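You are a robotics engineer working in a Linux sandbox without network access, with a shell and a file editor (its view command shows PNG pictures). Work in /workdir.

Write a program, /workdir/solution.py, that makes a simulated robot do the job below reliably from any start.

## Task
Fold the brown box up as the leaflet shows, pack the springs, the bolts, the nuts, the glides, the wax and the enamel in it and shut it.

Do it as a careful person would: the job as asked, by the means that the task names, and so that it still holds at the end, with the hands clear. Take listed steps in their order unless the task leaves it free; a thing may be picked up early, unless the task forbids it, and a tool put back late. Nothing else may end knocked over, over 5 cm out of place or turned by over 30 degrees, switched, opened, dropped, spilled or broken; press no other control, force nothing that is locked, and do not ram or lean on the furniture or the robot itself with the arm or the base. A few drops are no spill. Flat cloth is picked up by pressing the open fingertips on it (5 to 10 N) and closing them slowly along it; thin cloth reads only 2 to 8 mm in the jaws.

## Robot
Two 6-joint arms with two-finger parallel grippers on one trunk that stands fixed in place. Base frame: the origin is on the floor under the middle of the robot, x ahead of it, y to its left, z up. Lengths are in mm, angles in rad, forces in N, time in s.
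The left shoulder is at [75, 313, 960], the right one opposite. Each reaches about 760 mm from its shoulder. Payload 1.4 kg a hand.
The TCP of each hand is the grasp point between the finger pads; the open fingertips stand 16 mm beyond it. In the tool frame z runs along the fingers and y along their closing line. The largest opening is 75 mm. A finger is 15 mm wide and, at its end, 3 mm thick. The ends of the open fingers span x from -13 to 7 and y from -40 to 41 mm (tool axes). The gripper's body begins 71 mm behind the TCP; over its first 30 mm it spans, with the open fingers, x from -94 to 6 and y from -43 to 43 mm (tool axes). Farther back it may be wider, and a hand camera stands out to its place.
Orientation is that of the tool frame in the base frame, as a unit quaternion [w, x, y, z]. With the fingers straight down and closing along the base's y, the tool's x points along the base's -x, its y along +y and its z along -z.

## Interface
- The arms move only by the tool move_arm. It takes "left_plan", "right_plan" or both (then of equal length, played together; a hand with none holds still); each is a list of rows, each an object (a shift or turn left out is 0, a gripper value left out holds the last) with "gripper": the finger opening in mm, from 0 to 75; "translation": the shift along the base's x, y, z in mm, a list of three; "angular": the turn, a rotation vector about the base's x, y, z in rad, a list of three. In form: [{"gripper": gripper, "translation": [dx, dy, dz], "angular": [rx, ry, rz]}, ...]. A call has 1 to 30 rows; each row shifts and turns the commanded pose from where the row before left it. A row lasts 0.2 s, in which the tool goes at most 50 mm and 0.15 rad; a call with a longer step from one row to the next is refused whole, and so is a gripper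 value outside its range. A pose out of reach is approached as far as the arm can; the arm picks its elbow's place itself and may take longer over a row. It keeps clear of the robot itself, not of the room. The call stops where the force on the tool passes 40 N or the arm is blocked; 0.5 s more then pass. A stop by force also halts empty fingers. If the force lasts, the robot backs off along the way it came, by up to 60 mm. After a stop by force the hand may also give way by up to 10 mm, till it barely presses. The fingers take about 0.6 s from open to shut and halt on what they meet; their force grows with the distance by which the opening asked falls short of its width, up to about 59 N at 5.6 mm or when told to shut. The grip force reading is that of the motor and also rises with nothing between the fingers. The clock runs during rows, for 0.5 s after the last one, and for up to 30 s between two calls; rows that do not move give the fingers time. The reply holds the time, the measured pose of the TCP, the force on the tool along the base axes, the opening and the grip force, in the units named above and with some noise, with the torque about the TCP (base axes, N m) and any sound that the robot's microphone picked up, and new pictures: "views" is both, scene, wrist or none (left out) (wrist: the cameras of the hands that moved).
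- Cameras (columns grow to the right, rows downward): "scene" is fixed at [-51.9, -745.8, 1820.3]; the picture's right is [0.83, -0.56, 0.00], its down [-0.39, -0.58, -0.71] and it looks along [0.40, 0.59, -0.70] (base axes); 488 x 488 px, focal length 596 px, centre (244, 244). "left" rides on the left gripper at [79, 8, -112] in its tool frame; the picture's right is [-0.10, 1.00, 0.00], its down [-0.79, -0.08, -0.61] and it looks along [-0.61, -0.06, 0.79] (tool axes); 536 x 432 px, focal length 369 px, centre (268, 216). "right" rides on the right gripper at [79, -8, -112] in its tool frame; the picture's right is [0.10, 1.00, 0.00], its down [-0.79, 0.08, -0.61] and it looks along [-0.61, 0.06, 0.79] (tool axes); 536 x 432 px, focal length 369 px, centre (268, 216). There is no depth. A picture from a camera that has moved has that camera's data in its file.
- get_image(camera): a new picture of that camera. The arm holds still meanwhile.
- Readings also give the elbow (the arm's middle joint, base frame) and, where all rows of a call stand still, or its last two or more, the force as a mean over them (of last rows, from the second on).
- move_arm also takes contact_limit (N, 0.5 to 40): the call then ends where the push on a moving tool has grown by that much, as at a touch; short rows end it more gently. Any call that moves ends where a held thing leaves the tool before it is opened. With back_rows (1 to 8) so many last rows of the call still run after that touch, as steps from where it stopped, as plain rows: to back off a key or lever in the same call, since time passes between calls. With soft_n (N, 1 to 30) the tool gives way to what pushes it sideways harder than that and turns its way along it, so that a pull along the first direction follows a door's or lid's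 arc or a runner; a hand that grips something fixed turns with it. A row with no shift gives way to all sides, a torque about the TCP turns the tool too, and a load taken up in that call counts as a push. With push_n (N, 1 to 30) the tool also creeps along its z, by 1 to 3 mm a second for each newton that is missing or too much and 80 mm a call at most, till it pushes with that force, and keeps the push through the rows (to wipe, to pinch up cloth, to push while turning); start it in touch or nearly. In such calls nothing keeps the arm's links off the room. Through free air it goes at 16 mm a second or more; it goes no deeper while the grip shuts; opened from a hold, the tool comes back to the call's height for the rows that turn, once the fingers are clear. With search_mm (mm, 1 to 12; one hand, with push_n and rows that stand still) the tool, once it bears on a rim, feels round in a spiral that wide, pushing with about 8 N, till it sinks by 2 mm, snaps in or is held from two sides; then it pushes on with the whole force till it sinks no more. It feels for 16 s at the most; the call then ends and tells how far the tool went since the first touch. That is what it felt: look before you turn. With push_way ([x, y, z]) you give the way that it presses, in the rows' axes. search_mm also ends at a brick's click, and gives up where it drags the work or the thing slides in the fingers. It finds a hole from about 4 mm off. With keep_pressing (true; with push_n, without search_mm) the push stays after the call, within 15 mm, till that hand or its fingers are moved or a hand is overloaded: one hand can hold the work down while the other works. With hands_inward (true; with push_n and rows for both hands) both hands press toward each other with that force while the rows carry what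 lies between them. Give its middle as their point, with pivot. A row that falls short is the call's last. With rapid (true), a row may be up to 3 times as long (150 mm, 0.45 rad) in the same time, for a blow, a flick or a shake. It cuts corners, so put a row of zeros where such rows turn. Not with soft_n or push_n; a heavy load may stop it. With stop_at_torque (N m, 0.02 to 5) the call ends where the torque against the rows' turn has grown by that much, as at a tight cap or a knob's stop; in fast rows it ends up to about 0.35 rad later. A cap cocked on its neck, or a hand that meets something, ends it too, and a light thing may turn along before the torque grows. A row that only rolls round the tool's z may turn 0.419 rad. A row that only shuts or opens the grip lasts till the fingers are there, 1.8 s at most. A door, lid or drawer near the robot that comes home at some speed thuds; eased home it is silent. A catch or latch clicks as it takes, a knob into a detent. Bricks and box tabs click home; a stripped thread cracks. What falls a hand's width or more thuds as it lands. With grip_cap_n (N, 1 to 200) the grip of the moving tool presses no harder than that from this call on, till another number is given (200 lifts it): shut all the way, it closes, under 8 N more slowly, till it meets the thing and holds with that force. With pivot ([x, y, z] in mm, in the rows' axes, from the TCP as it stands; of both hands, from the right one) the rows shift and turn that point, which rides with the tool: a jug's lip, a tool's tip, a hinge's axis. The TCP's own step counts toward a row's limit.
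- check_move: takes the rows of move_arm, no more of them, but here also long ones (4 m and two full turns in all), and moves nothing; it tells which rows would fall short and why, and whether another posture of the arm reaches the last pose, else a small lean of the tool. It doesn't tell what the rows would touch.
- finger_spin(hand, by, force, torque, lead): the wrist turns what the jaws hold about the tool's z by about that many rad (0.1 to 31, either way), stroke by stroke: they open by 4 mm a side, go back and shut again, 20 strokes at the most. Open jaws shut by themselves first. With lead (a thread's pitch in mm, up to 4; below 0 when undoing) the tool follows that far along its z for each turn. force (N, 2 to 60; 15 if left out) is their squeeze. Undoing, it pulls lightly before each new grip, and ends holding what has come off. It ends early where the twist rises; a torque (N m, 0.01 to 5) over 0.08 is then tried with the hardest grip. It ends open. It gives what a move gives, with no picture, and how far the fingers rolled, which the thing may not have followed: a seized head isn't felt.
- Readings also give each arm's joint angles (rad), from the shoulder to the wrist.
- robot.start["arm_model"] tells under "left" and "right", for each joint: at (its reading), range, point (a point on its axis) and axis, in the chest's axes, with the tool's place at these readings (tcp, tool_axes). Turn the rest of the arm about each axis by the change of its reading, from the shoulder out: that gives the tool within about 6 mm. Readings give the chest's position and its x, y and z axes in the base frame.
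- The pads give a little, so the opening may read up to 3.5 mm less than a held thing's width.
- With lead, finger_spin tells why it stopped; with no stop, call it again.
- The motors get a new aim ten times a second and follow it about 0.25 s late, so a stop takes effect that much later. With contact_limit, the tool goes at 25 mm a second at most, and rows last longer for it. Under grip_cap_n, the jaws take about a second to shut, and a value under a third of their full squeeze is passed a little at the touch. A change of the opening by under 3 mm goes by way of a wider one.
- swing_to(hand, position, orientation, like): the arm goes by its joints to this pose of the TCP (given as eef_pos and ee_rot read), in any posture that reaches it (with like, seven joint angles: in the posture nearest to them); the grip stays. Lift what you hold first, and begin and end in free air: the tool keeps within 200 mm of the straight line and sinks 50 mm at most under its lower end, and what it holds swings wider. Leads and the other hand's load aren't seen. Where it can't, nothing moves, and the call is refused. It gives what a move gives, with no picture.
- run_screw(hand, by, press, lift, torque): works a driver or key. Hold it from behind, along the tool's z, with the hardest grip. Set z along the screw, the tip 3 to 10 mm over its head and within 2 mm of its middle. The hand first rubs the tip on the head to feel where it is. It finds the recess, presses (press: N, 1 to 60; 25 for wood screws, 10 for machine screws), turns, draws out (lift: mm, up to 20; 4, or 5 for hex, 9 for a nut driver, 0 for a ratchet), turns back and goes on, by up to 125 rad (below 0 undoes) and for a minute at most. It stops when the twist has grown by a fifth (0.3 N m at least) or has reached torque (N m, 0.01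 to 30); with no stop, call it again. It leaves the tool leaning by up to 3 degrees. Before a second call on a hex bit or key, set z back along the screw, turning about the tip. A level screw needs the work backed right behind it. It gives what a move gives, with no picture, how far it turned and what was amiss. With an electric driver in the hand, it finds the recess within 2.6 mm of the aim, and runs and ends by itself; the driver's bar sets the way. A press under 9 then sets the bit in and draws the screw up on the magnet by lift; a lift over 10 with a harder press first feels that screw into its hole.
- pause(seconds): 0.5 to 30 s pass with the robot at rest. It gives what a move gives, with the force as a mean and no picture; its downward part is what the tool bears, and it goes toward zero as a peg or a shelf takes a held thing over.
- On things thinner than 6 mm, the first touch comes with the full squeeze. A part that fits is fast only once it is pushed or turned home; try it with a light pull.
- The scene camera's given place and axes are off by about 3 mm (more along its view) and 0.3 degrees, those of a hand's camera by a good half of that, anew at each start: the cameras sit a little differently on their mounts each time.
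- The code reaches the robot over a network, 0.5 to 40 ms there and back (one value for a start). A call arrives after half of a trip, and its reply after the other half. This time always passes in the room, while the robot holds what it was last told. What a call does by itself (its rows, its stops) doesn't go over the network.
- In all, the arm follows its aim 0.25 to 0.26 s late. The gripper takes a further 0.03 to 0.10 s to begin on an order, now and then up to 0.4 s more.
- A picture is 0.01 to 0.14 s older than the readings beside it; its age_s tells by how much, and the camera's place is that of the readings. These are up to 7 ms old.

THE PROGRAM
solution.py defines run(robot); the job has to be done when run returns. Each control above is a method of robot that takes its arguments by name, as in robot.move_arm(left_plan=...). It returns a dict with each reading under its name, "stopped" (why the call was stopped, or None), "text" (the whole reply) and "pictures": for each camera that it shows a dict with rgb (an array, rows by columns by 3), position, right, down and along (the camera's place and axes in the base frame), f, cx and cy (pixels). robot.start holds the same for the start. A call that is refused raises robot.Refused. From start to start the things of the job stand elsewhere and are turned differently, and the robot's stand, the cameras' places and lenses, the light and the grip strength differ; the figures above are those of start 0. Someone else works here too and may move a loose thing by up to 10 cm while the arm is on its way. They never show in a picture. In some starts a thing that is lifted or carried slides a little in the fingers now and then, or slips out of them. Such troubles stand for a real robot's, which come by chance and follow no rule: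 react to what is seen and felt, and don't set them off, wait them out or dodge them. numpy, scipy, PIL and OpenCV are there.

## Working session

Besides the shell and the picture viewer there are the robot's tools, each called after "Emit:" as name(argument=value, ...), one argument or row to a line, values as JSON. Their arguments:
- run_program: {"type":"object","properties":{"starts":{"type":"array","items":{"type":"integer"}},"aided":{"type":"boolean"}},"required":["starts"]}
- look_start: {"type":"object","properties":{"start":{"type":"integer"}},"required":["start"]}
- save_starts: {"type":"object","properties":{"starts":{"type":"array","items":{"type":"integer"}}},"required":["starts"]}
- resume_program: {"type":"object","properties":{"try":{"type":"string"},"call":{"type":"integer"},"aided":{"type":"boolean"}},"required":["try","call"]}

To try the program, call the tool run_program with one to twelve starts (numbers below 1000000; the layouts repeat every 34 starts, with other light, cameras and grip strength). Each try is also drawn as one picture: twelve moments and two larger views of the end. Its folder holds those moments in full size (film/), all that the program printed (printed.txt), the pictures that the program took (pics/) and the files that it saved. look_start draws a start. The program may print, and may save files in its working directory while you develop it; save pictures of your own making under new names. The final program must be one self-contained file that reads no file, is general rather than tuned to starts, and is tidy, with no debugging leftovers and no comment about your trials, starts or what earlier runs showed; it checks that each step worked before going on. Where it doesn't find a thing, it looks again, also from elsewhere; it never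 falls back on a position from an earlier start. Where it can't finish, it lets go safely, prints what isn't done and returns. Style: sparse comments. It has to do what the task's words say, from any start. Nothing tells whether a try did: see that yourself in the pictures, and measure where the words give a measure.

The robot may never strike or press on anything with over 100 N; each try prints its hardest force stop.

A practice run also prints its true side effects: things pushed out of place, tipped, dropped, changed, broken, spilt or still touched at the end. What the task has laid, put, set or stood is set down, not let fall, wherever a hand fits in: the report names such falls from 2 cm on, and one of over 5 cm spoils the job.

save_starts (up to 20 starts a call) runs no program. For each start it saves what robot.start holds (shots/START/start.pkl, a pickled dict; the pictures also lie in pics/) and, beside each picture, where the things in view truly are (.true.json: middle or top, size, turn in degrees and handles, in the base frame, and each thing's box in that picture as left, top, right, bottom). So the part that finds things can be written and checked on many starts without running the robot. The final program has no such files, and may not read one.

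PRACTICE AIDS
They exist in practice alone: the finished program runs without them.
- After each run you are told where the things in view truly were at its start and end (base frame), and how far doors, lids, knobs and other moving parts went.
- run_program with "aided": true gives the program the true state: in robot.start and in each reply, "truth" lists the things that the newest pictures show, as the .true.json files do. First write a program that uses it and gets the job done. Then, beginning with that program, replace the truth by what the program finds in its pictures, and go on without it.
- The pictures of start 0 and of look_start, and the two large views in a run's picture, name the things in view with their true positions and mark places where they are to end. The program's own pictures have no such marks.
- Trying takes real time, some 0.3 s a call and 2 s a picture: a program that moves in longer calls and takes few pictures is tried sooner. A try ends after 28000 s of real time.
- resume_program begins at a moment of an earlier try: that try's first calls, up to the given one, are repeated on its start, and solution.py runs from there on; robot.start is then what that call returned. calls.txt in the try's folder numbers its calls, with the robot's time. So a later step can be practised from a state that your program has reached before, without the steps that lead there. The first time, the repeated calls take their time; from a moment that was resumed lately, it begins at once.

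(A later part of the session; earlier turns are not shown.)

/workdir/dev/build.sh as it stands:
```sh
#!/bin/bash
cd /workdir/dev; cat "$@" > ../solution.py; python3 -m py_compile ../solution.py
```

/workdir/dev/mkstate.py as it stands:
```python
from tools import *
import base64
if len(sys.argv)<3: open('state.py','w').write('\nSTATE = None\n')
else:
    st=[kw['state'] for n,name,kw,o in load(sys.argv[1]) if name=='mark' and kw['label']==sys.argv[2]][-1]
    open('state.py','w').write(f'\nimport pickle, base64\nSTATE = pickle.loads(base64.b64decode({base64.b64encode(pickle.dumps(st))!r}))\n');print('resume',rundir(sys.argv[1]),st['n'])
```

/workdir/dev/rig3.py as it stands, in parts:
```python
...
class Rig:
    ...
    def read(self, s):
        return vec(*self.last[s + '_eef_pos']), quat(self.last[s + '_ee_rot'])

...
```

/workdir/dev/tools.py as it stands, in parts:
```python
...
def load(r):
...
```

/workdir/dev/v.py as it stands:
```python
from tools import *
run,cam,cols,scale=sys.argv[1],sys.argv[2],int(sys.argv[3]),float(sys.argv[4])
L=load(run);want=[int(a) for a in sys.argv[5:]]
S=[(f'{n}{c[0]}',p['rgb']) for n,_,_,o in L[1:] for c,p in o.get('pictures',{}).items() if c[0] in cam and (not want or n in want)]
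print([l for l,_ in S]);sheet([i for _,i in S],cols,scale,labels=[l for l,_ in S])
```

```bash
cd /workdir/dev; python3 - <<'EOF'
from tools import *
L=[l for l in load('036') if l[1]!='mark']
for n,name,kw,o in L[1:]:
    if n>236 and n<250: print(n,[r.get('gripper') for r in kw['left_plan']][:3],o['left_grip_width'],o['left_finger_force'],o['left_contact_force'],o['left_moment'])
EOF
python3 v.py 036 l 2 1 239 246
```

```text
237 [20.0, 20.0, None] 22.8 1.1 [-0.5, -1.7, 3.4] [-0.03, 0.05, -0.02]
238 [20.0, 20.0, 20.0] 20.0 4.2 [-2.8, 2.0, 8.7] [-0.06, 0.05, 0.06]
239 [None] 20.0 4.5 [-3.6, 1.5, 9.0] [-0.03, 0.0, 0.06]
240 [20.0, 20.0, 16.0] 19.1 23.6 [-5.1, 4.8, 9.7] [-0.33, -0.03, 0.15]
241 [16.0, 16.0, 16.0] 18.4 21.1 [0.6, -0.2, 10.4] [-0.09, 0.17, 0.08]
242 [12.0, 12.0, 12.0] 18.4 28.2 [0.7, -0.4, 11.5] [-0.21, 0.31, 0.07]
243 [8.0, 8.0, 8.0] 18.1 27.2 [0.1, 0.3, 8.8] [-0.36, 0.27, 0.0]
244 [None] 18.1 26.8 [-0.2, 1.7, 8.5] [-0.36, 0.26, 0.06]
245 [0.0, None, None] 17.7 26.3 [0.0, 1.0, 9.6] [-0.46, 0.3, 0.03]
246 [None] 17.7 26.1 [0.4, -0.2, 9.3] [-0.53, 0.3, 0.05]
247 [30.0, 30.0, 30.0] 30.0 1.1 [1.2, -1.7, 1.7] [-0.13, 0.05, 0.02]
248 [30.0, 30.0, 30.0] 30.0 0.0 [0.4, 0.2, -2.1] [-0.03, -0.01, 0.01]
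249 [None] 30.0 0.1 [-0.8, -0.4, -1.9] [-0.02, -0.06, 0.03]
['239l', '246l']
```

View /workdir/pics/m.png

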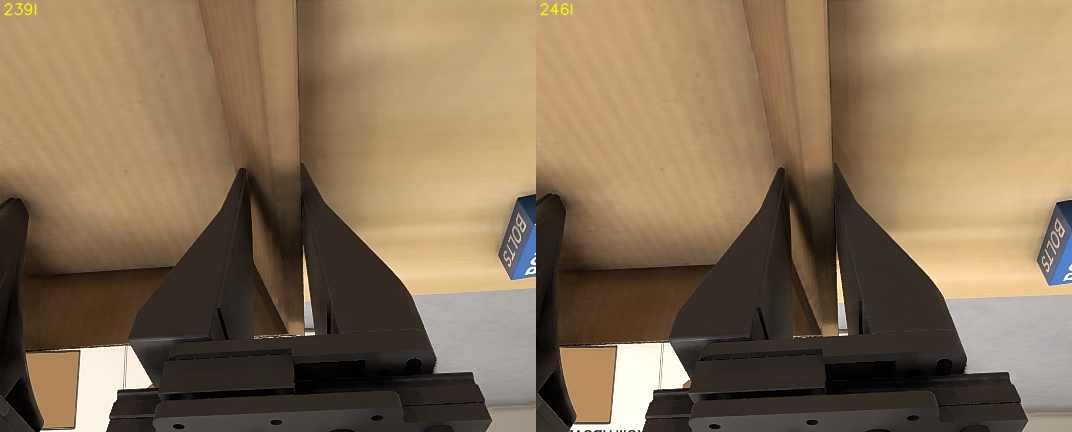

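```bash
cd /workdir/dev
cat > raw.py <<'EOF'


def st(robot, o, label=''):
    o = robot.move_arm(left_plan=[{}], views='both')
    T = robot.truth
    print(label, o['left_grip_width'], o['left_finger_force'], o['left_contact_force'], o['left_eef_pos'], T['brown box']['centre'], {k: T[k]['now'] for k in ('front wall', 'wall top', 'inner wall', 'left side', 'right side')})


def run(robot):
    def mv(label, rows, **kw):
        o = robot.move_arm(left_plan=rows, **kw)
        if o['stopped']: print(o['stopped'])
        st(robot, o, label)
    mv('up', [{'translation': [0, 0, 1.5]}] * 2 + [{}])
    mv('shut', [{'gripper': 0}], grip_cap_n=200)
    mv('wait', [{}] * 5)
    mv('up', [{'translation': [0, 0, 1.5]}] * 2 + [{}])
    mv('down', [{'translation': [0, 0, -2]}] * 4 + [{}])
    mv('open', [{'gripper': 35}] * 4)
EOF
python3 mkstate.py; ./build.sh kin.py state.py raw.py harness.py
```

```text
(no output)
```

Emit:
resume_program(
  try="036_start1",
  call=239,
  aided=true,
)

```text
start 1: the program crashed; ended at 674 s after 2 calls; force stops 0; side effects: spares box is still touched; spares box front is still touched; spares box inner is still touched; picture: runs/037_start1/film.png
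truly, at the start (base frame, mm): brown box middle [410.0, 52.0, 752.0], turned -180.0 degrees; springs middle [481.0, 409.0, 758.0], turned 53.0 degrees; brown box inside top [410.0, 50.0, 754.0], turned -180.0 degrees; bolts middle [496.0, 303.0, 761.0], turned -168.0 degrees; nuts middle [306.0, 376.0, 760.0], turned -105.0 degrees; glides middle [439.0, -501.0, 750.0], turned 39.0 degrees; wax middle [327.0, -497.0, 749.0], turned 58.0 degrees; enamel middle [229.0, -350.0, 756.0], turned 42.0 degrees; brown box right side middle [282.0, 52.0, 752.0], turned to 0.0 degrees (shut 90.0, open 0.0); brown box right front ear middle [282.0, 174.0, 752.0], turned to -0.0 degrees (shut 90.0, open 0.0); brown box right back ear middle [282.0, -71.0, 752.0], turned to 0.0 degrees (shut 90.0, open 0.0); brown box front wall middle [410.0, 175.0, 752.0], turned to -0.0 degrees (shut 90.0, open 0.0); brown box lid flap middle [410.0, -303.0, 752.0], turned to 0.0 degrees (shut 90.0, open 0.0); brown box wall top middle [410.0, 205.0, 752.0], turned to 0.0 degrees (shut 90.0, open 0.0); brown box inner wall middle [410.0, 234.0, 752.0], turned to 0.0 degrees (shut 90.0, open 0.0); packing board middle [410.0, -30.0, 745.0], turned -90.0 degrees
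truly, at the end (base frame, mm): brown box middle [414.0, 57.0, 752.0], turned -179.0 degrees; springs middle [481.0, 410.0, 758.0], turned 53.0 degrees; brown box inside top [414.0, 56.0, 754.0], turned -179.0 degrees; bolts middle [496.0, 303.0, 761.0], turned -168.0 degrees; nuts middle [306.0, 376.0, 760.0], turned -105.0 degrees; glides middle [439.0, -501.0, 750.0], turned 39.0 degrees; wax middle [327.0, -497.0, 749.0], turned 58.0 degrees; brown box wall top middle [413.0, 151.0, 805.0], turned to 97.6 degrees (shut 90.0, open 0.0); brown box inner wall middle [413.0, 138.0, 780.0], turned to 61.1 degrees (shut 90.0, open 0.0); brown box front wall middle [412.0, 154.0, 779.0], turned to 89.5 degrees (shut 90.0, open 0.0); packing board middle [410.0, -29.0, 745.0], turned -90.0 degrees; brown box left back ear middle [486.0, -36.0, 778.0], turned to 87.8 degrees (shut 90.0, open 0.0); brown box back wall middle [415.0, -66.0, 752.0], turned to 0.1 degrees (shut 90.0, open 0.0); brown box left side middle [514.0, 58.0, 779.0], turned to 91.4 degrees (shut 90.0, open 0.0); brown box right back ear middle [343.0, -37.0, 778.0], turned to 89.6 degrees (shut 90.0, open 0.0); brown box right side middle [313.0, 56.0, 779.0], turned to 91.4 degrees (shut 90.0, open 0.0)
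truly, parts that move: brown box right side turns from 90 (shut) to 0 (open) degrees: 0 at the start, 0 to 91.9 on the way, 91.4 at the end; brown box right front ear turns from 90 (shut) to 0 (open) degrees: -0 at the start, -0 to 90.5 on the way, 89.6 at the end; brown box right back ear turns from 90 (shut) to 0 (open) degrees: 0 at the start, 0 to 89.6 on the way, 89.6 at the end; brown box front wall turns from 90 (shut) to 0 (open) degrees: -0 at the start, -0 to 90.5 on the way, 89.5 at the end; brown box lid flap turns from 90 (shut) to 0 (open) degrees: 0 at the start, 0 to 0 on the way, 0 at the end; brown box wall top turns from 90 (shut) to 0 (open) degrees: 0 at the start, 0 to 97.9 on the way, 97.6 at the end; brown box inner wall turns from 90 (shut) to 0 (open) degrees: 0 at the start, 0 to 61.1 on the way, 61.1 at the end; brown box back wall turns from 90 (shut) to 0 (open) degrees: 0 at the start, 0 to 0.1 on the way, 0.1 at the end
Traceback (most recent call last):
  File "solution.py", line 159, in run
    _run(_Logged(robot))
    ~~~~^^^^^^^^^^^^^^^^
  File "solution.py", line 92, in run
    mv('up', [{'translation': [0, 0, 1.5]}] * 2 + [{}])
    ~~^^^^^^^^^^^^^^^^^^^^^^^^^^^^^^^^^^^^^^^^^^^^^^^^^
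  File "solution.py", line 91, in mv
    st(robot, o, label)
    ~~^^^^^^^^^^^^^^^^^
  File "solution.py", line 84, in st
    print(label, o['left_grip_width'], o['left_finger_force'], o['left_contact_force'], o['left_eef_pos'], T['brown box']['centre'], {k: T[k]['now'] for k in ('front wall', 'wall top', 'inner wall', 'left side', 'right side')})
                                                                                                                                         ~^^^
KeyError: 'right side'
```

```bash
cd /workdir/dev
sed -i "s/{k: T\[k\]\['now'\] for k in ('front wall', 'wall top', 'inner wall', 'left side', 'right side')}/{k: T[k]['now'] for k in ('front wall', 'wall top', 'inner wall', 'left side', 'right side') if k in T}/" raw.py; ./build.sh kin.py state.py raw.py harness.py
```

```text
(no output)
```

Emit:
resume_program(
  try="036_start1",
  call=239,
  aided=true,
)

```text
start 1: the program ran to its end; ended at 685 s after 12 calls; force stops 0; side effects: spares box is still touched; spares box inner is still touched; picture: runs/038_start1/film.png
truly, at the start (base frame, mm): brown box middle [410.0, 52.0, 752.0], turned -180.0 degrees; springs middle [481.0, 409.0, 758.0], turned 53.0 degrees; brown box inside top [410.0, 50.0, 754.0], turned -180.0 degrees; bolts middle [496.0, 303.0, 761.0], turned -168.0 degrees; nuts middle [306.0, 376.0, 760.0], turned -105.0 degrees; glides middle [439.0, -501.0, 750.0], turned 39.0 degrees; wax middle [327.0, -497.0, 749.0], turned 58.0 degrees; enamel middle [229.0, -350.0, 756.0], turned 42.0 degrees; brown box right side middle [282.0, 52.0, 752.0], turned to 0.0 degrees (shut 90.0, open 0.0); brown box right front ear middle [282.0, 174.0, 752.0], turned to -0.0 degrees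 (shut 90.0, open 0.0); brown box right back ear middle [282.0, -71.0, 752.0], turned to 0.0 degrees (shut 90.0, open 0.0); brown box front wall middle [410.0, 175.0, 752.0], turned to -0.0 degrees (shut 90.0, open 0.0); brown box lid flap middle [410.0, -303.0, 752.0], turned to 0.0 degrees (shut 90.0, open 0.0); brown box wall top middle [410.0, 205.0, 752.0], turned to 0.0 degrees (shut 90.0, open 0.0); brown box inner wall middle [410.0, 234.0, 752.0], turned to 0.0 degrees (shut 90.0, open 0.0); packing board middle [410.0, -30.0, 745.0], turned -90.0 degrees
truly, at the end (base frame, mm): brown box middle [414.0, 57.0, 752.0], turned -179.0 degrees; springs middle [481.0, 410.0, 758.0], turned 53.0 degrees; brown box inside top [414.0, 55.0, 754.0], turned -179.0 degrees; bolts middle [496.0, 303.0, 761.0], turned -168.0 degrees; nuts middle [306.0, 376.0, 760.0], turned -105.0 degrees; glides middle [439.0, -501.0, 750.0], turned 39.0 degrees; wax middle [327.0, -497.0, 749.0], turned 58.0 degrees; brown box inner wall middle [413.0, 134.0, 786.0], turned to 64.4 degrees (shut 90.0, open 0.0); brown box front wall middle [413.0, 155.0, 779.0], turned to 87.3 degrees (shut 90.0, open 0.0); brown box wall top middle [413.0, 153.0, 806.0], turned to 81.0 degrees (shut 90.0, open 0.0); packing board middle [410.0, -29.0, 745.0], turned -90.0 degrees; brown box left back ear middle [486.0, -36.0, 778.0], turned to 87.8 degrees (shut 90.0, open 0.0); brown box back wall middle [415.0, -66.0, 752.0], turned to 0.1 degrees (shut 90.0, open 0.0); brown box left side middle [514.0, 58.0, 779.0], turned to 91.4 degrees (shut 90.0, open 0.0); brown box right back ear middle [343.0, -37.0, 778.0], turned to 89.6 degrees (shut 90.0, open 0.0); brown box right side middle [313.0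, 56.0, 779.0], turned to 91.4 degrees (shut 90.0, open 0.0)
truly, parts that move: brown box right side turns from 90 (shut) to 0 (open) degrees: 0 at the start, 0 to 91.4 on the way, 91.4 at the end; brown box right front ear turns from 90 (shut) to 0 (open) degrees: -0 at the start, -0 to -0 on the way, -0 at the end; brown box right back ear turns from 90 (shut) to 0 (open) degrees: 0 at the start, 0 to 89.6 on the way, 89.6 at the end; brown box front wall turns from 90 (shut) to 0 (open) degrees: -0 at the start, -0 to 90.5 on the way, 87.3 at the end; brown box lid flap turns from 90 (shut) to 0 (open) degrees: 0 at the start, 0 to 0 on the way, 0 at the end; brown box wall top turns from 90 (shut) to 0 (open) degrees: 0 at the start, 0 to 97.6 on the way, 81 at the end; brown box inner wall turns from 90 (shut) to 0 (open) degrees: 0 at the start, 0 to 81.1 on the way, 64.4 at the end; brown box left back ear turns from 90 (shut) to 0 (open) degrees: 87.8 at the start, 87.8 to 87.8 on the way, 87.8 at the end
up 20.1 4.2 [-1.8, 0.6, 5.7] [413.7, 136.5, 796.6] [414.0, 57.0, 752.0] {'front wall': 89.5, 'wall top': 97.6, 'inner wall': 61.1, 'left side': 91.4, 'right side': 91.4}
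shut 17.5 48.8 [1.1, 2.7, 7.9] [413.4, 136.2, 796.6] [414.0, 57.0, 752.0] {'front wall': 90.5, 'wall top': 86.5, 'inner wall': 75.5, 'left side': 91.4, 'right side': 91.4}
wait 17.2 47.2 [2.0, 3.2, 6.8] [413.4, 136.2, 796.6] [414.0, 57.0, 752.0] {'front wall': 90.5, 'wall top': 85.1, 'inner wall': 77.5, 'left side': 91.4, 'right side': 91.4}
up 16.7 46.3 [1.4, 3.0, 1.3] [413.4, 136.3, 797.3] [414.0, 57.0, 752.0] {'front wall': 90.5, 'wall top': 84.0, 'inner wall': 79.2, 'left side': 91.4, 'right side': 91.4}
down 16.5 45.6 [0.9, 3.3, 15.1] [413.1, 136.5, 795.7] [414.0, 57.0, 752.0] {'front wall': 90.5, 'wall top': 82.7, 'inner wall': 81.1, 'left side': 91.4, 'right side': 91.4}
open 35.6 0.1 [1.6, -0.6, 1.5] [415.7, 132.0, 791.5] [414.0, 57.0, 752.0] {'front wall': 87.3, 'wall top': 81.0, 'inner wall': 64.4, 'left side': 91.4, 'right side': 91.4}
```

```bash
cd /workdir/dev
python3 - <<'EOF'
s=open('raw.py').read()
s=s[:s.index("    mv('up'")]+'''    mv('open', [{'gripper': 26, 'translation': [0, -1.5, 1]}] * 2 + [{}])
    mv('lean', [{'angular': [.05, 0, 0]}] * 4 + [{}] * 2, pivot=[0, 12, 13])
    mv('shut', [{'gripper': 0}], grip_cap_n=25)
    for k in range(4):
        mv('roll', [{'angular': [-.025, 0, 0]}] * 2 + [{}] * 2, pivot=[0, 5, 13])
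    mv('hard', [{'gripper': 0}] * 3, grip_cap_n=200)
    mv('down', [{'translation': [0, 0, -2]}] * 2 + [{}])
    mv('open', [{'gripper': 35}] * 4)
'''
open('raw.py','w').write(s)
EOF
./build.sh kin.py state.py raw.py harness.py
```

```text
(no output)
```

Emit:
resume_program(
  try="036_start1",
  call=239,
  aided=true,
)

```text
start 1: the program ran to its end; ended at 696 s after 20 calls; force stops 0; side effects: spares box is still touched; spares box front is still touched; spares box inner is still touched; picture: runs/039_start1/film.png
truly, at the start (base frame, mm): brown box middle [410.0, 52.0, 752.0], turned -180.0 degrees; springs middle [481.0, 409.0, 758.0], turned 53.0 degrees; brown box inside top [410.0, 50.0, 754.0], turned -180.0 degrees; bolts middle [496.0, 303.0, 761.0], turned -168.0 degrees; nuts middle [306.0, 376.0, 760.0], turned -105.0 degrees; glides middle [439.0, -501.0, 750.0], turned 39.0 degrees; wax middle [327.0, -497.0, 749.0], turned 58.0 degrees; enamel middle [229.0, -350.0, 756.0], turned 42.0 degrees; brown box right side middle [282.0, 52.0, 752.0], turned to 0.0 degrees (shut 90.0, open 0.0); brown box right front ear middle [282.0, 174.0, 752.0], turned to -0.0 degrees (shut 90.0, open 0.0); brown box right back ear middle [282.0, -71.0, 752.0], turned to 0.0 degrees (shut 90.0, open 0.0); brown box front wall middle [410.0, 175.0, 752.0], turned to -0.0 degrees (shut 90.0, open 0.0); brown box lid flap middle [410.0, -303.0, 752.0], turned to 0.0 degrees (shut 90.0, open 0.0); brown box wall top middle [410.0, 205.0, 752.0], turned to 0.0 degrees (shut 90.0, open 0.0); brown box inner wall middle [410.0, 234.0, 752.0], turned to 0.0 degrees (shut 90.0, open 0.0); packing board middle [410.0, -30.0, 745.0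], turned -90.0 degrees
truly, at the end (base frame, mm): brown box middle [414.0, 57.0, 752.0], turned -179.0 degrees; springs middle [481.0, 410.0, 758.0], turned 53.0 degrees; brown box inside top [414.0, 55.0, 754.0], turned -179.0 degrees; bolts middle [496.0, 303.0, 761.0], turned -168.0 degrees; nuts middle [306.0, 376.0, 760.0], turned -105.0 degrees; glides middle [439.0, -501.0, 750.0], turned 39.0 degrees; wax middle [327.0, -497.0, 749.0], turned 58.0 degrees; brown box inner wall middle [413.0, 135.0, 787.0], turned to 80.1 degrees (shut 90.0, open 0.0); brown box front wall middle [413.0, 155.0, 779.0], turned to 86.8 degrees (shut 90.0, open 0.0); brown box wall top middle [413.0, 153.0, 807.0], turned to 67.6 degrees (shut 90.0, open 0.0); packing board middle [410.0, -29.0, 745.0], turned -90.0 degrees; brown box left back ear middle [486.0, -36.0, 778.0], turned to 87.8 degrees (shut 90.0, open 0.0); brown box back wall middle [415.0, -66.0, 752.0], turned to 0.1 degrees (shut 90.0, open 0.0); brown box left side middle [515.0, 58.0, 779.0], turned to 91.3 degrees (shut 90.0, open 0.0); brown box right back ear middle [343.0, -37.0, 778.0], turned to 89.6 degrees (shut 90.0, open 0.0); brown box right side middle [313.0, 56.0, 779.0], turned to 91.2 degrees (shut 90.0, open 0.0)
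truly, parts that move: brown box right side turns from 90 (shut) to 0 (open) degrees: 0 at the start, 0 to 91.4 on the way, 91.2 at the end; brown box right front ear turns from 90 (shut) to 0 (open) degrees: -0 at the start, -0 to -0 on the way, -0 at the end; brown box right back ear turns from 90 (shut) to 0 (open) degrees: 0 at the start, 0 to 89.6 on the way, 89.6 at the end; brown box front wall turns from 90 (shut) to 0 (open) degrees: -0 at the start, -0 to 90.6 on the way, 86.8 at the end; brown box lid flap turns from 90 (shut) to 0 (open) degrees: 0 at the start, 0 to 0 on the way, 0 at the end; brown box wall top turns from 90 (shut) to 0 (open) degrees: 0 at the start, 0 to 97.6 on the way, 67.6 at the end; brown box inner wall turns from 90 (shut) to 0 (open) degrees: 0 at the start, 0 to 110.8 on the way, 80.1 at the end; brown box left back ear turns from 90 (shut) to 0 (open) degrees: 87.8 at the start, 87.8 to 87.8 on the way, 87.8 at the end
open 25.3 3.4 [-2.1, 3.3, 1.2] [414.1, 132.3, 795.3] [414.0, 57.0, 752.0] {'front wall': 90.4, 'wall top': 97.1, 'inner wall': 54.0, 'left side': 91.4, 'right side': 91.4}
lean 27.3 9.4 [-1.2, 2.4, 2.4] [413.8, 132.6, 793.3] [414.0, 57.0, 752.0] {'front wall': 90.5, 'wall top': 97.3, 'inner wall': 60.2, 'left side': 91.4, 'right side': 91.4}
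shut 25.7 21.8 [2.8, 1.1, 4.9] [413.7, 132.6, 793.5] [414.0, 57.0, 752.0] {'front wall': 90.6, 'wall top': 93.6, 'inner wall': 65.2, 'left side': 91.4, 'right side': 91.3}
roll 21.1 23.5 [-2.0, 3.7, 8.4] [414.1, 134.2, 794.0] [414.0, 57.0, 752.0] {'front wall': 90.6, 'wall top': 82.5, 'inner wall': 81.3, 'left side': 91.3, 'right side': 91.3}
roll 16.2 21.9 [-4.4, 6.5, 3.1] [414.3, 135.8, 794.4] [414.0, 57.0, 752.0] {'front wall': 90.6, 'wall top': 73.2, 'inner wall': 96.3, 'left side': 91.3, 'right side': 91.2}
roll 12.6 21.6 [3.1, 3.2, 7.6] [414.3, 137.3, 795.0] [414.0, 57.0, 752.0] {'front wall': 90.5, 'wall top': 69.1, 'inner wall': 105.1, 'left side': 91.3, 'right side': 91.2}
roll 8.9 22.3 [1.1, 1.2, 7.0] [414.6, 139.5, 795.0] [414.0, 57.0, 752.0] {'front wall': 90.4, 'wall top': 69.5, 'inner wall': 110.5, 'left side': 91.4, 'right side': 91.2}
hard 8.7 50.0 [1.2, 1.9, 6.8] [414.6, 139.4, 795.0] [414.0, 57.0, 752.0] {'front wall': 90.4, 'wall top': 69.2, 'inner wall': 110.8, 'left side': 91.3, 'right side': 91.2}
down 8.7 49.4 [-3.3, 4.3, 11.7] [414.3, 139.4, 793.9] [414.0, 57.0, 752.0] {'front wall': 90.4, 'wall top': 69.2, 'inner wall': 110.8, 'left side': 91.3, 'right side': 91.2}
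open 34.6 0.5 [0.0, 0.0, 1.7] [415.6, 130.9, 791.1] [414.0, 57.0, 752.0] {'front wall': 86.8, 'wall top': 67.6, 'inner wall': 80.1, 'left side': 91.3, 'right side': 91.2}
```

```bash
cd /workdir; ls; ls dev; wc -l dev/*.py
```

```text
__pycache__
dev
pics
runs
shots
solution.py
start0
aided.py
b.sh
box.py
build.sh
cal_004_start1.pkl
cal_004_start11.pkl
cals.py
d1.py
dry.py
exp1.py
exp2.py
exp3.py
exp4.py
exp5.py
exp6.py
exp7.py
exp8.py
exp9.py
exp_cal.py
exp_grip.py
fit0.py
fold1.py
hand.py
harness.py
kin.py
main.py
mkstate.py
mont.py
p.sh
plan.py
raw.py
rect.py
rig0.py
rig1.py
rig2.py
rig3.py
rigmod.py
state.py
steps.py
t1.py
t10.py
t11.py
t2.py
t3.py
t4.py
t5.py
t6.py
t7.py
t8.py
t9.py
tools.py
v.py
    40 dev/aided.py
   121 dev/box.py
     2 dev/cals.py
     5 dev/d1.py
    18 dev/dry.py
    24 dev/exp1.py
    20 dev/exp2.py
     9 dev/exp3.py
    47 dev/exp4.py
    47 dev/exp5.py
    45 dev/exp6.py
    13 dev/exp7.py
    55 dev/exp8.py
    44 dev/exp9.py
    29 dev/exp_cal.py
    21 dev/exp_grip.py
    85 dev/fit0.py
   122 dev/fold1.py
    24 dev/hand.py
    62 dev/harness.py
    76 dev/kin.py
    19 dev/main.py
     6 dev/mkstate.py
    14 dev/mont.py
    90 dev/plan.py
    21 dev/raw.py
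    16 dev/rect.py
    40 dev/rig0.py
   128 dev/rig1.py
   163 dev/rig2.py
   207 dev/rig3.py
   181 dev/rigmod.py
     2 dev/state.py
   316 dev/steps.py
    19 dev/t1.py
     5 dev/t10.py
    22 dev/t11.py
    38 dev/t2.py
    20 dev/t3.py
    36 dev/t4.py
    21 dev/t5.py
    26 dev/t6.py
    40 dev/t7.py
     4 dev/t8.py
    21 dev/t9.py
    25 dev/tools.py
     5 dev/v.py
  2394 total
```

```bash
cd /workdir/dev; cat b.sh build.sh p.sh; cat kin.py rig3.py
```

```text
#!/bin/bash
cd /workdir/dev; python3 mkstate.py "$@"; ./build.sh kin.py cals.py state.py rig3.py box.py plan.py steps.py aided.py main.py harness.py
#!/bin/bash
cd /workdir/dev; cat "$@" > ../solution.py; python3 -m py_compile ../solution.py
#!/bin/bash
cd /workdir/runs; d=$(ls -d ${1:-0}* | tail -1); cut -c1-${2:-170} $d/printed.txt
import re

import numpy as np
import cv2
from scipy.spatial.distance import cdist
from scipy.spatial.transform import Rotation as Rot

DOWN = np.diag([-1.0, 1.0, -1.0])
LIMITS = np.array([[-2.58, 3.02], [-1.535, 2.059], [0.035, 3.054], [-1.535, 1.535], [0.035, 3.106], [-2.059, 2.059]])
UPPER, FORE, FORE_BEND, WRIST = 264.0, 252.3, 0.2403, 74.0
TCP_OFF = np.array([44.0, 0.0, 166.4])
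SIGN = {'left': 1.0, 'right': -1.0}


def vec(*a):
    return np.array(a, float)


def turn(v):
    return cv2.Rodrigues(np.asarray(v, float))[0]


def log(R):
    return Rot.from_matrix(R).as_rotvec()


def rx(a): return turn([a, 0, 0])
def ry(a): return turn([0, a, 0])
def rz(a): return turn([0, 0, a])


def quat(q):
    return Rot.from_quat([q[1], q[2], q[3], q[0]]).as_matrix()


def chain(side, q):
    """Joint points, joint axes, TCP and tool axes for six joint angles."""
    s = SIGN[side]
    A = rz(-s * q[0])
    up, out, n = A[:, 2], A[:, 0], A[:, 1]
    p1 = vec(60, 300 * s, 960)
    p2 = p1 + 20 * out
    p3 = p2 + UPPER * (np.sin(q[1]) * out + np.cos(q[1]) * up)
    a = q[1] + q[2] - FORE_BEND
    p4 = p3 + FORE * (np.sin(a) * out + np.cos(a) * up)
    B = A @ ry(q[1] + q[2] + q[3])
    p5 = p4 + WRIST * B[:, 2]
    C = B @ rx(-s * (q[4] - np.pi / 2))
    R = C @ rz(-s * q[5])
    axes = np.array([-s * up, n, n, n, -s * B[:, 0], -s * C[:, 2]])
    return np.array([p1, p2, p3, p4, p5, p5]), axes, p5 + R @ TCP_OFF, R


def fk(side, q):
    return chain(side, q)[2:]


def ik(side, p, R):
    """Joint angles for a tool pose and the margin (rad) to the nearest limit; below 0 it is out of reach."""
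    s = SIGN[side]
    w = p - R @ TCP_OFF - vec(60, 300 * s, 960)
    az = np.arctan2(w[1], w[0])
    A = rz(az)
    z = A.T @ R[:, 2]
    pitch = np.arctan2(z[0], z[2]) % (2 * np.pi)
    yaw = -np.arcsin(np.clip(z[1], -1, 1))
    M = (A @ ry(pitch) @ rx(yaw)).T @ R
    r = np.hypot(w[0], w[1]) - 20 - WRIST * np.sin(pitch)
    h = w[2] - WRIST * np.cos(pitch)
    d = np.hypot(r, h)
    bend = np.arccos(np.clip((d * d - UPPER ** 2 - FORE ** 2) / (2 * UPPER * FORE), -1, 1))
    q2 = np.arctan2(r, h) - np.arctan2(FORE * np.sin(bend), UPPER + FORE * np.cos(bend))
    q3 = bend + FORE_BEND
    q = vec(-s * az, q2, q3, pitch - q2 - q3, np.pi / 2 - s * yaw, -s * np.arctan2(M[1, 0], M[0, 0]))
    margin = min((q - LIMITS[:, 0]).min(), (LIMITS[:, 1] - q).min(), (UPPER + FORE - 6 - d) / 150)
    return q, margin


FLEX = vec(0, 0.03, 0.11, 0.33, 0.53, 0)
PLAY = vec(0, 0.11, 0.15, 0.14, 0.12, 0)
MASSES = vec(1.2, 1.0, 0.45, 0.4, 0.7) * 9.81e-3
STIFF = vec(200, 330, 300, 12, 12, 9)
STICK = np.radians([.13, .25, .2, .5, .42, .55])
TIP = vec(0, 0, 16)
UP = vec(0, 0, 1)
OTHER = {'left': 'right', 'right': 'left'}


class Trouble(Exception):
    pass


def true_pose(side, q, x, load=0):
    """Where the tool truly is, given joint readings, the arm's calibration x and outside torques."""
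    pts, axes, p, R = chain(side, q)
    cs = np.array([(pts[1] + pts[2]) / 2, (pts[2] + pts[3]) / 2, (pts[3] + pts[4]) / 2, pts[4] + R[:, 2] * 20, pts[4] + R @ vec(5, 0, 70)])
    t = np.zeros(6)
    for j in range(1, 6):
        d = MASSES[j - 1:] @ (cs[j - 1:] - pts[j])
        t[j] = d[0] * axes[j][1] - d[1] * axes[j][0]
    t = t - load
    p, R = fk(side, q + np.radians(x[:6] + FLEX * t + PLAY * np.tanh(t / .05)))
    B = turn(np.radians(x[9:12]))
    o = vec(60, 300 * SIGN[side], 920)
    return B @ (p - o) + o + x[6:9], B @ R


def unit(v):
    return np.asarray(v, float) / np.linalg.norm(v)


def aim(z, x):
    z = unit(z)
    x = unit(vec(*x) - z * (z @ x))
    return np.array([x, np.cross(z, x), z]).T


def swivel(axis, deg):
    return turn(np.asarray(axis) * np.radians(deg))


def level(deg):
    return vec(np.cos(np.radians(deg)), np.sin(np.radians(deg)), 0)


class Way:
    """A hand's goal: the tool point `at` lies at p, with axes R, and pushes with `force`."""

    def __init__(self, p, R, grip=None, force=(0, 0, 0), at=TIP):
        self.p, self.R, self.grip, self.force, self.at = vec(*p), R, grip, vec(*force), vec(*at)

    def but(self, **kw):
        return Way(**{**self.__dict__, **kw})

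    def by(self, d):
        return self.but(p=self.p + d)

    def slack(self):
        return self.but(force=(0, 0, 0))

    def tcp(self):
        return self.p - self.R @ self.at


class Rig:
    """Both arms, moved in a working frame with origin o and axes F."""

    def __init__(self, robot):
        self.robot = robot
        self.last = robot.start
        self.cal = {s: np.zeros(18) for s in SIGN}
        self.o, self.F = vec(0, 0, 0), np.eye(3)
        self.cmd = {s: self.read(s) for s in SIGN}
        self.aim = {s: self.q(s) for s in SIGN}
        self.drag = {s: np.zeros(6) for s in SIGN}
        self.goal = {}
        self.lost = set()

    def read(self, s):
        return vec(*self.last[s + '_eef_pos']), quat(self.last[s + '_ee_rot'])

    def q(self, s):
        return np.delete(self.last[s + '_joint angles'], 2)

    def strain(self, s):
        return STIFF * (ik(s, *self.cmd[s])[0] - ik(s, *self.read(s))[0] - self.drag[s])

    def here(self, s, at=TIP, loaded=False):
        q = self.q(s)
        p, R = true_pose(s, q, self.cal[s], self.strain(s) if loaded else 0)
        p = p + self.read(s)[0] - fk(s, q)[0]
        return Way(self.F.T @ (p + R @ at - self.o), self.F.T @ R, at=at)

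    def push(self, s, at=TIP):
        """The force that the tool exerts, from how far the joints trail their aims."""
        pts, axes, p, R = chain(s, self.q(s))
        doubt = STIFF * np.maximum(STICK, .004)
        J = np.cross(axes, p + R @ at - pts) / 1000
        return self.F.T @ np.linalg.lstsq(J / doubt[:, None], self.strain(s) / doubt, rcond=None)[0]

    def joints(self, s, w, rounds=3):
        """Joint readings at which the hand is truly at w, the torques for its push, and the margin of reach."""
        R = self.F @ w.R
        p = self.F @ w.tcp() + self.o
        pr, Rr = p, R
        for _ in range(rounds):
            q = ik(s, pr, Rr)[0]
            pts, axes, p0, R0 = chain(s, q)
            tau = (np.cross(p0 + R0 @ w.at - pts, self.F @ w.force) * axes).sum(1) / 1000
            pt, Rt = true_pose(s, q, self.cal[s], tau)
            pr, Rr = p - (pt - p0), R0 @ Rt.T @ R
        q, m = ik(s, pr, Rr)
        return q, tau, m

    def command(self, s, w):
        q, tau, m = self.joints(s, w)
        if m < 0:
            print('  REACH', s, w.p, np.degrees(q), round(m, 2))
        if w is not self.goal.get(s):
            self.drag[s] = np.clip(self.drag[s] + 4 * (q - self.aim[s]), -STICK, STICK)
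        self.aim[s], self.goal[s] = q, w
        return fk(s, q + tau / STIFF + self.drag[s])

    def guard(self, stations):
        """Refuses a move on which the arms would come too near each other."""
        now = {s: self.q(s) for s in SIGN}
        least = min(10, ball_gap(*[arm_balls(s, now[s]) for s in SIGN]) - 3)
        for station in stations:
            then = {**now, **{s: self.joints(s, w, 1)[0] for s, w in station.items()}}
            for k in (.33, .67, 1):
                if ball_gap(*[arm_balls(s, now[s] + k * (then[s] - now[s])) for s in SIGN]) < least:
                    raise Trouble('the arms would meet')
            now = then

    def go(self, goals, step=35, rot=.12, rest=0, views='none', **kw):
        """Moves the hands through their lists of ways; False if the move ended early."""
        goals = {s: g if isinstance(g, list) else [g] for s, g in goals.items()}
        plans = {s: [] for s in goals}
        count = max(len(g) for g in goals.values())
        self.guard([{s: g[min(k, len(g) - 1)] for s, g in goals.items()} for k in range(count)])
        for k in range(count):
            legs = {}
            for s, g in goals.items():
                w = g[min(k, len(g) - 1)]
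                p, R = self.command(s, w)
                legs[s] = p - self.cmd[s][0], log(R @ self.cmd[s][1].T), w.grip
                self.cmd[s] = p, R
            n = int(max(1, *[np.ceil(max(np.linalg.norm(d) / step, np.linalg.norm(a) / rot)) for d, a, _ in legs.values()]))
            for s, (d, a, grip) in legs.items():
                row = {'translation': (d / n).tolist(), 'angular': (a / n).tolist()}
                plans[s] += [row if grip is None else {**row, 'gripper': float(grip)}] * n
        n = len(plans[s]) + rest
        for i in range(0, n, 30):
            rows = {s + '_plan': (p + [{}] * rest)[i:i + 30] for s, p in plans.items()}
            before = {s: self.read(s) for s in plans}
            self.last = self.robot.move_arm(**rows, views=views if i + 30 >= n else 'none', **kw)
            short = [k for k in self.last if 'out of reach' in k]
            if self.last['stopped'] or short:
                print('  STOP', self.last['stopped'], [(k, self.last[k]) for k in short])
                for s in plans:
                    self.cmd[s] = self.stopped_at(before[s], rows[s + '_plan']) if self.let_slip() else self.read(s)
                    self.lost.add(s)
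                return False
        return True

    def let_slip(self):
        return 'held thing' in (self.last['stopped'] or '')

    def stopped_at(self, pose, rows):
        p, R = pose
        for row in rows[:int(re.search(r'row (\d+)', self.last['stopped'])[1]) - 1]:
            p, R = p + row.get('translation', 0), turn(row.get('angular', (0, 0, 0))) @ R
        return p, R

    def regain(self, s):
        """After a stop the commanded pose is unsure; in free air a swing to a given pose pins it down again."""
        if s in self.lost:
            p, R = self.read(s)
            p = p + 8 * UP
            self.last = self.robot.swing_to(hand=s, position=p.tolist(), orientation=np.roll(Rot.from_matrix(R).as_quat(), 1).tolist(), like=self.last[s + '_joint angles'])
            self.cmd[s], self.aim[s], self.drag[s] = (p, R), ik(s, p, R)[0], np.zeros(6)
            self.lost.remove(s)

    def reach(self, s, ways, tol=1., **kw):
        """Goes to a pose in free air and works off what joint friction leaves."""
        ok = self.go({s: ways}, rest=3, **kw)
        w = self.goal[s]
        for _ in range(3):
            if not ok or abs(w.p - self.here(s, w.at).p).max() < tol:
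                break
            e = self.aim[s] - ik(s, *self.read(s))[0]
            fresh = np.where(e * self.drag[s] > 0, self.drag[s] + e, np.sign(e) * STICK * .8)
            self.drag[s] = np.where(abs(e) > vec(1, 1, 1.5, 2.5, 2.5, 5) * 1e-3, fresh, self.drag[s])
            ok = self.go({s: w}, rest=2)
        return ok

    def wait(self, seconds):
        self.last = self.robot.pause(seconds=seconds)

    def show(self, label, s):
        g = self.goal[s]
        h = self.here(s, g.at, True)
        print(f'{self.robot.n} {label} {s[0]} at', h.p, 'err', h.p - g.p, np.degrees(log(h.R @ g.R.T)), 'push', self.push(s, g.at))
```

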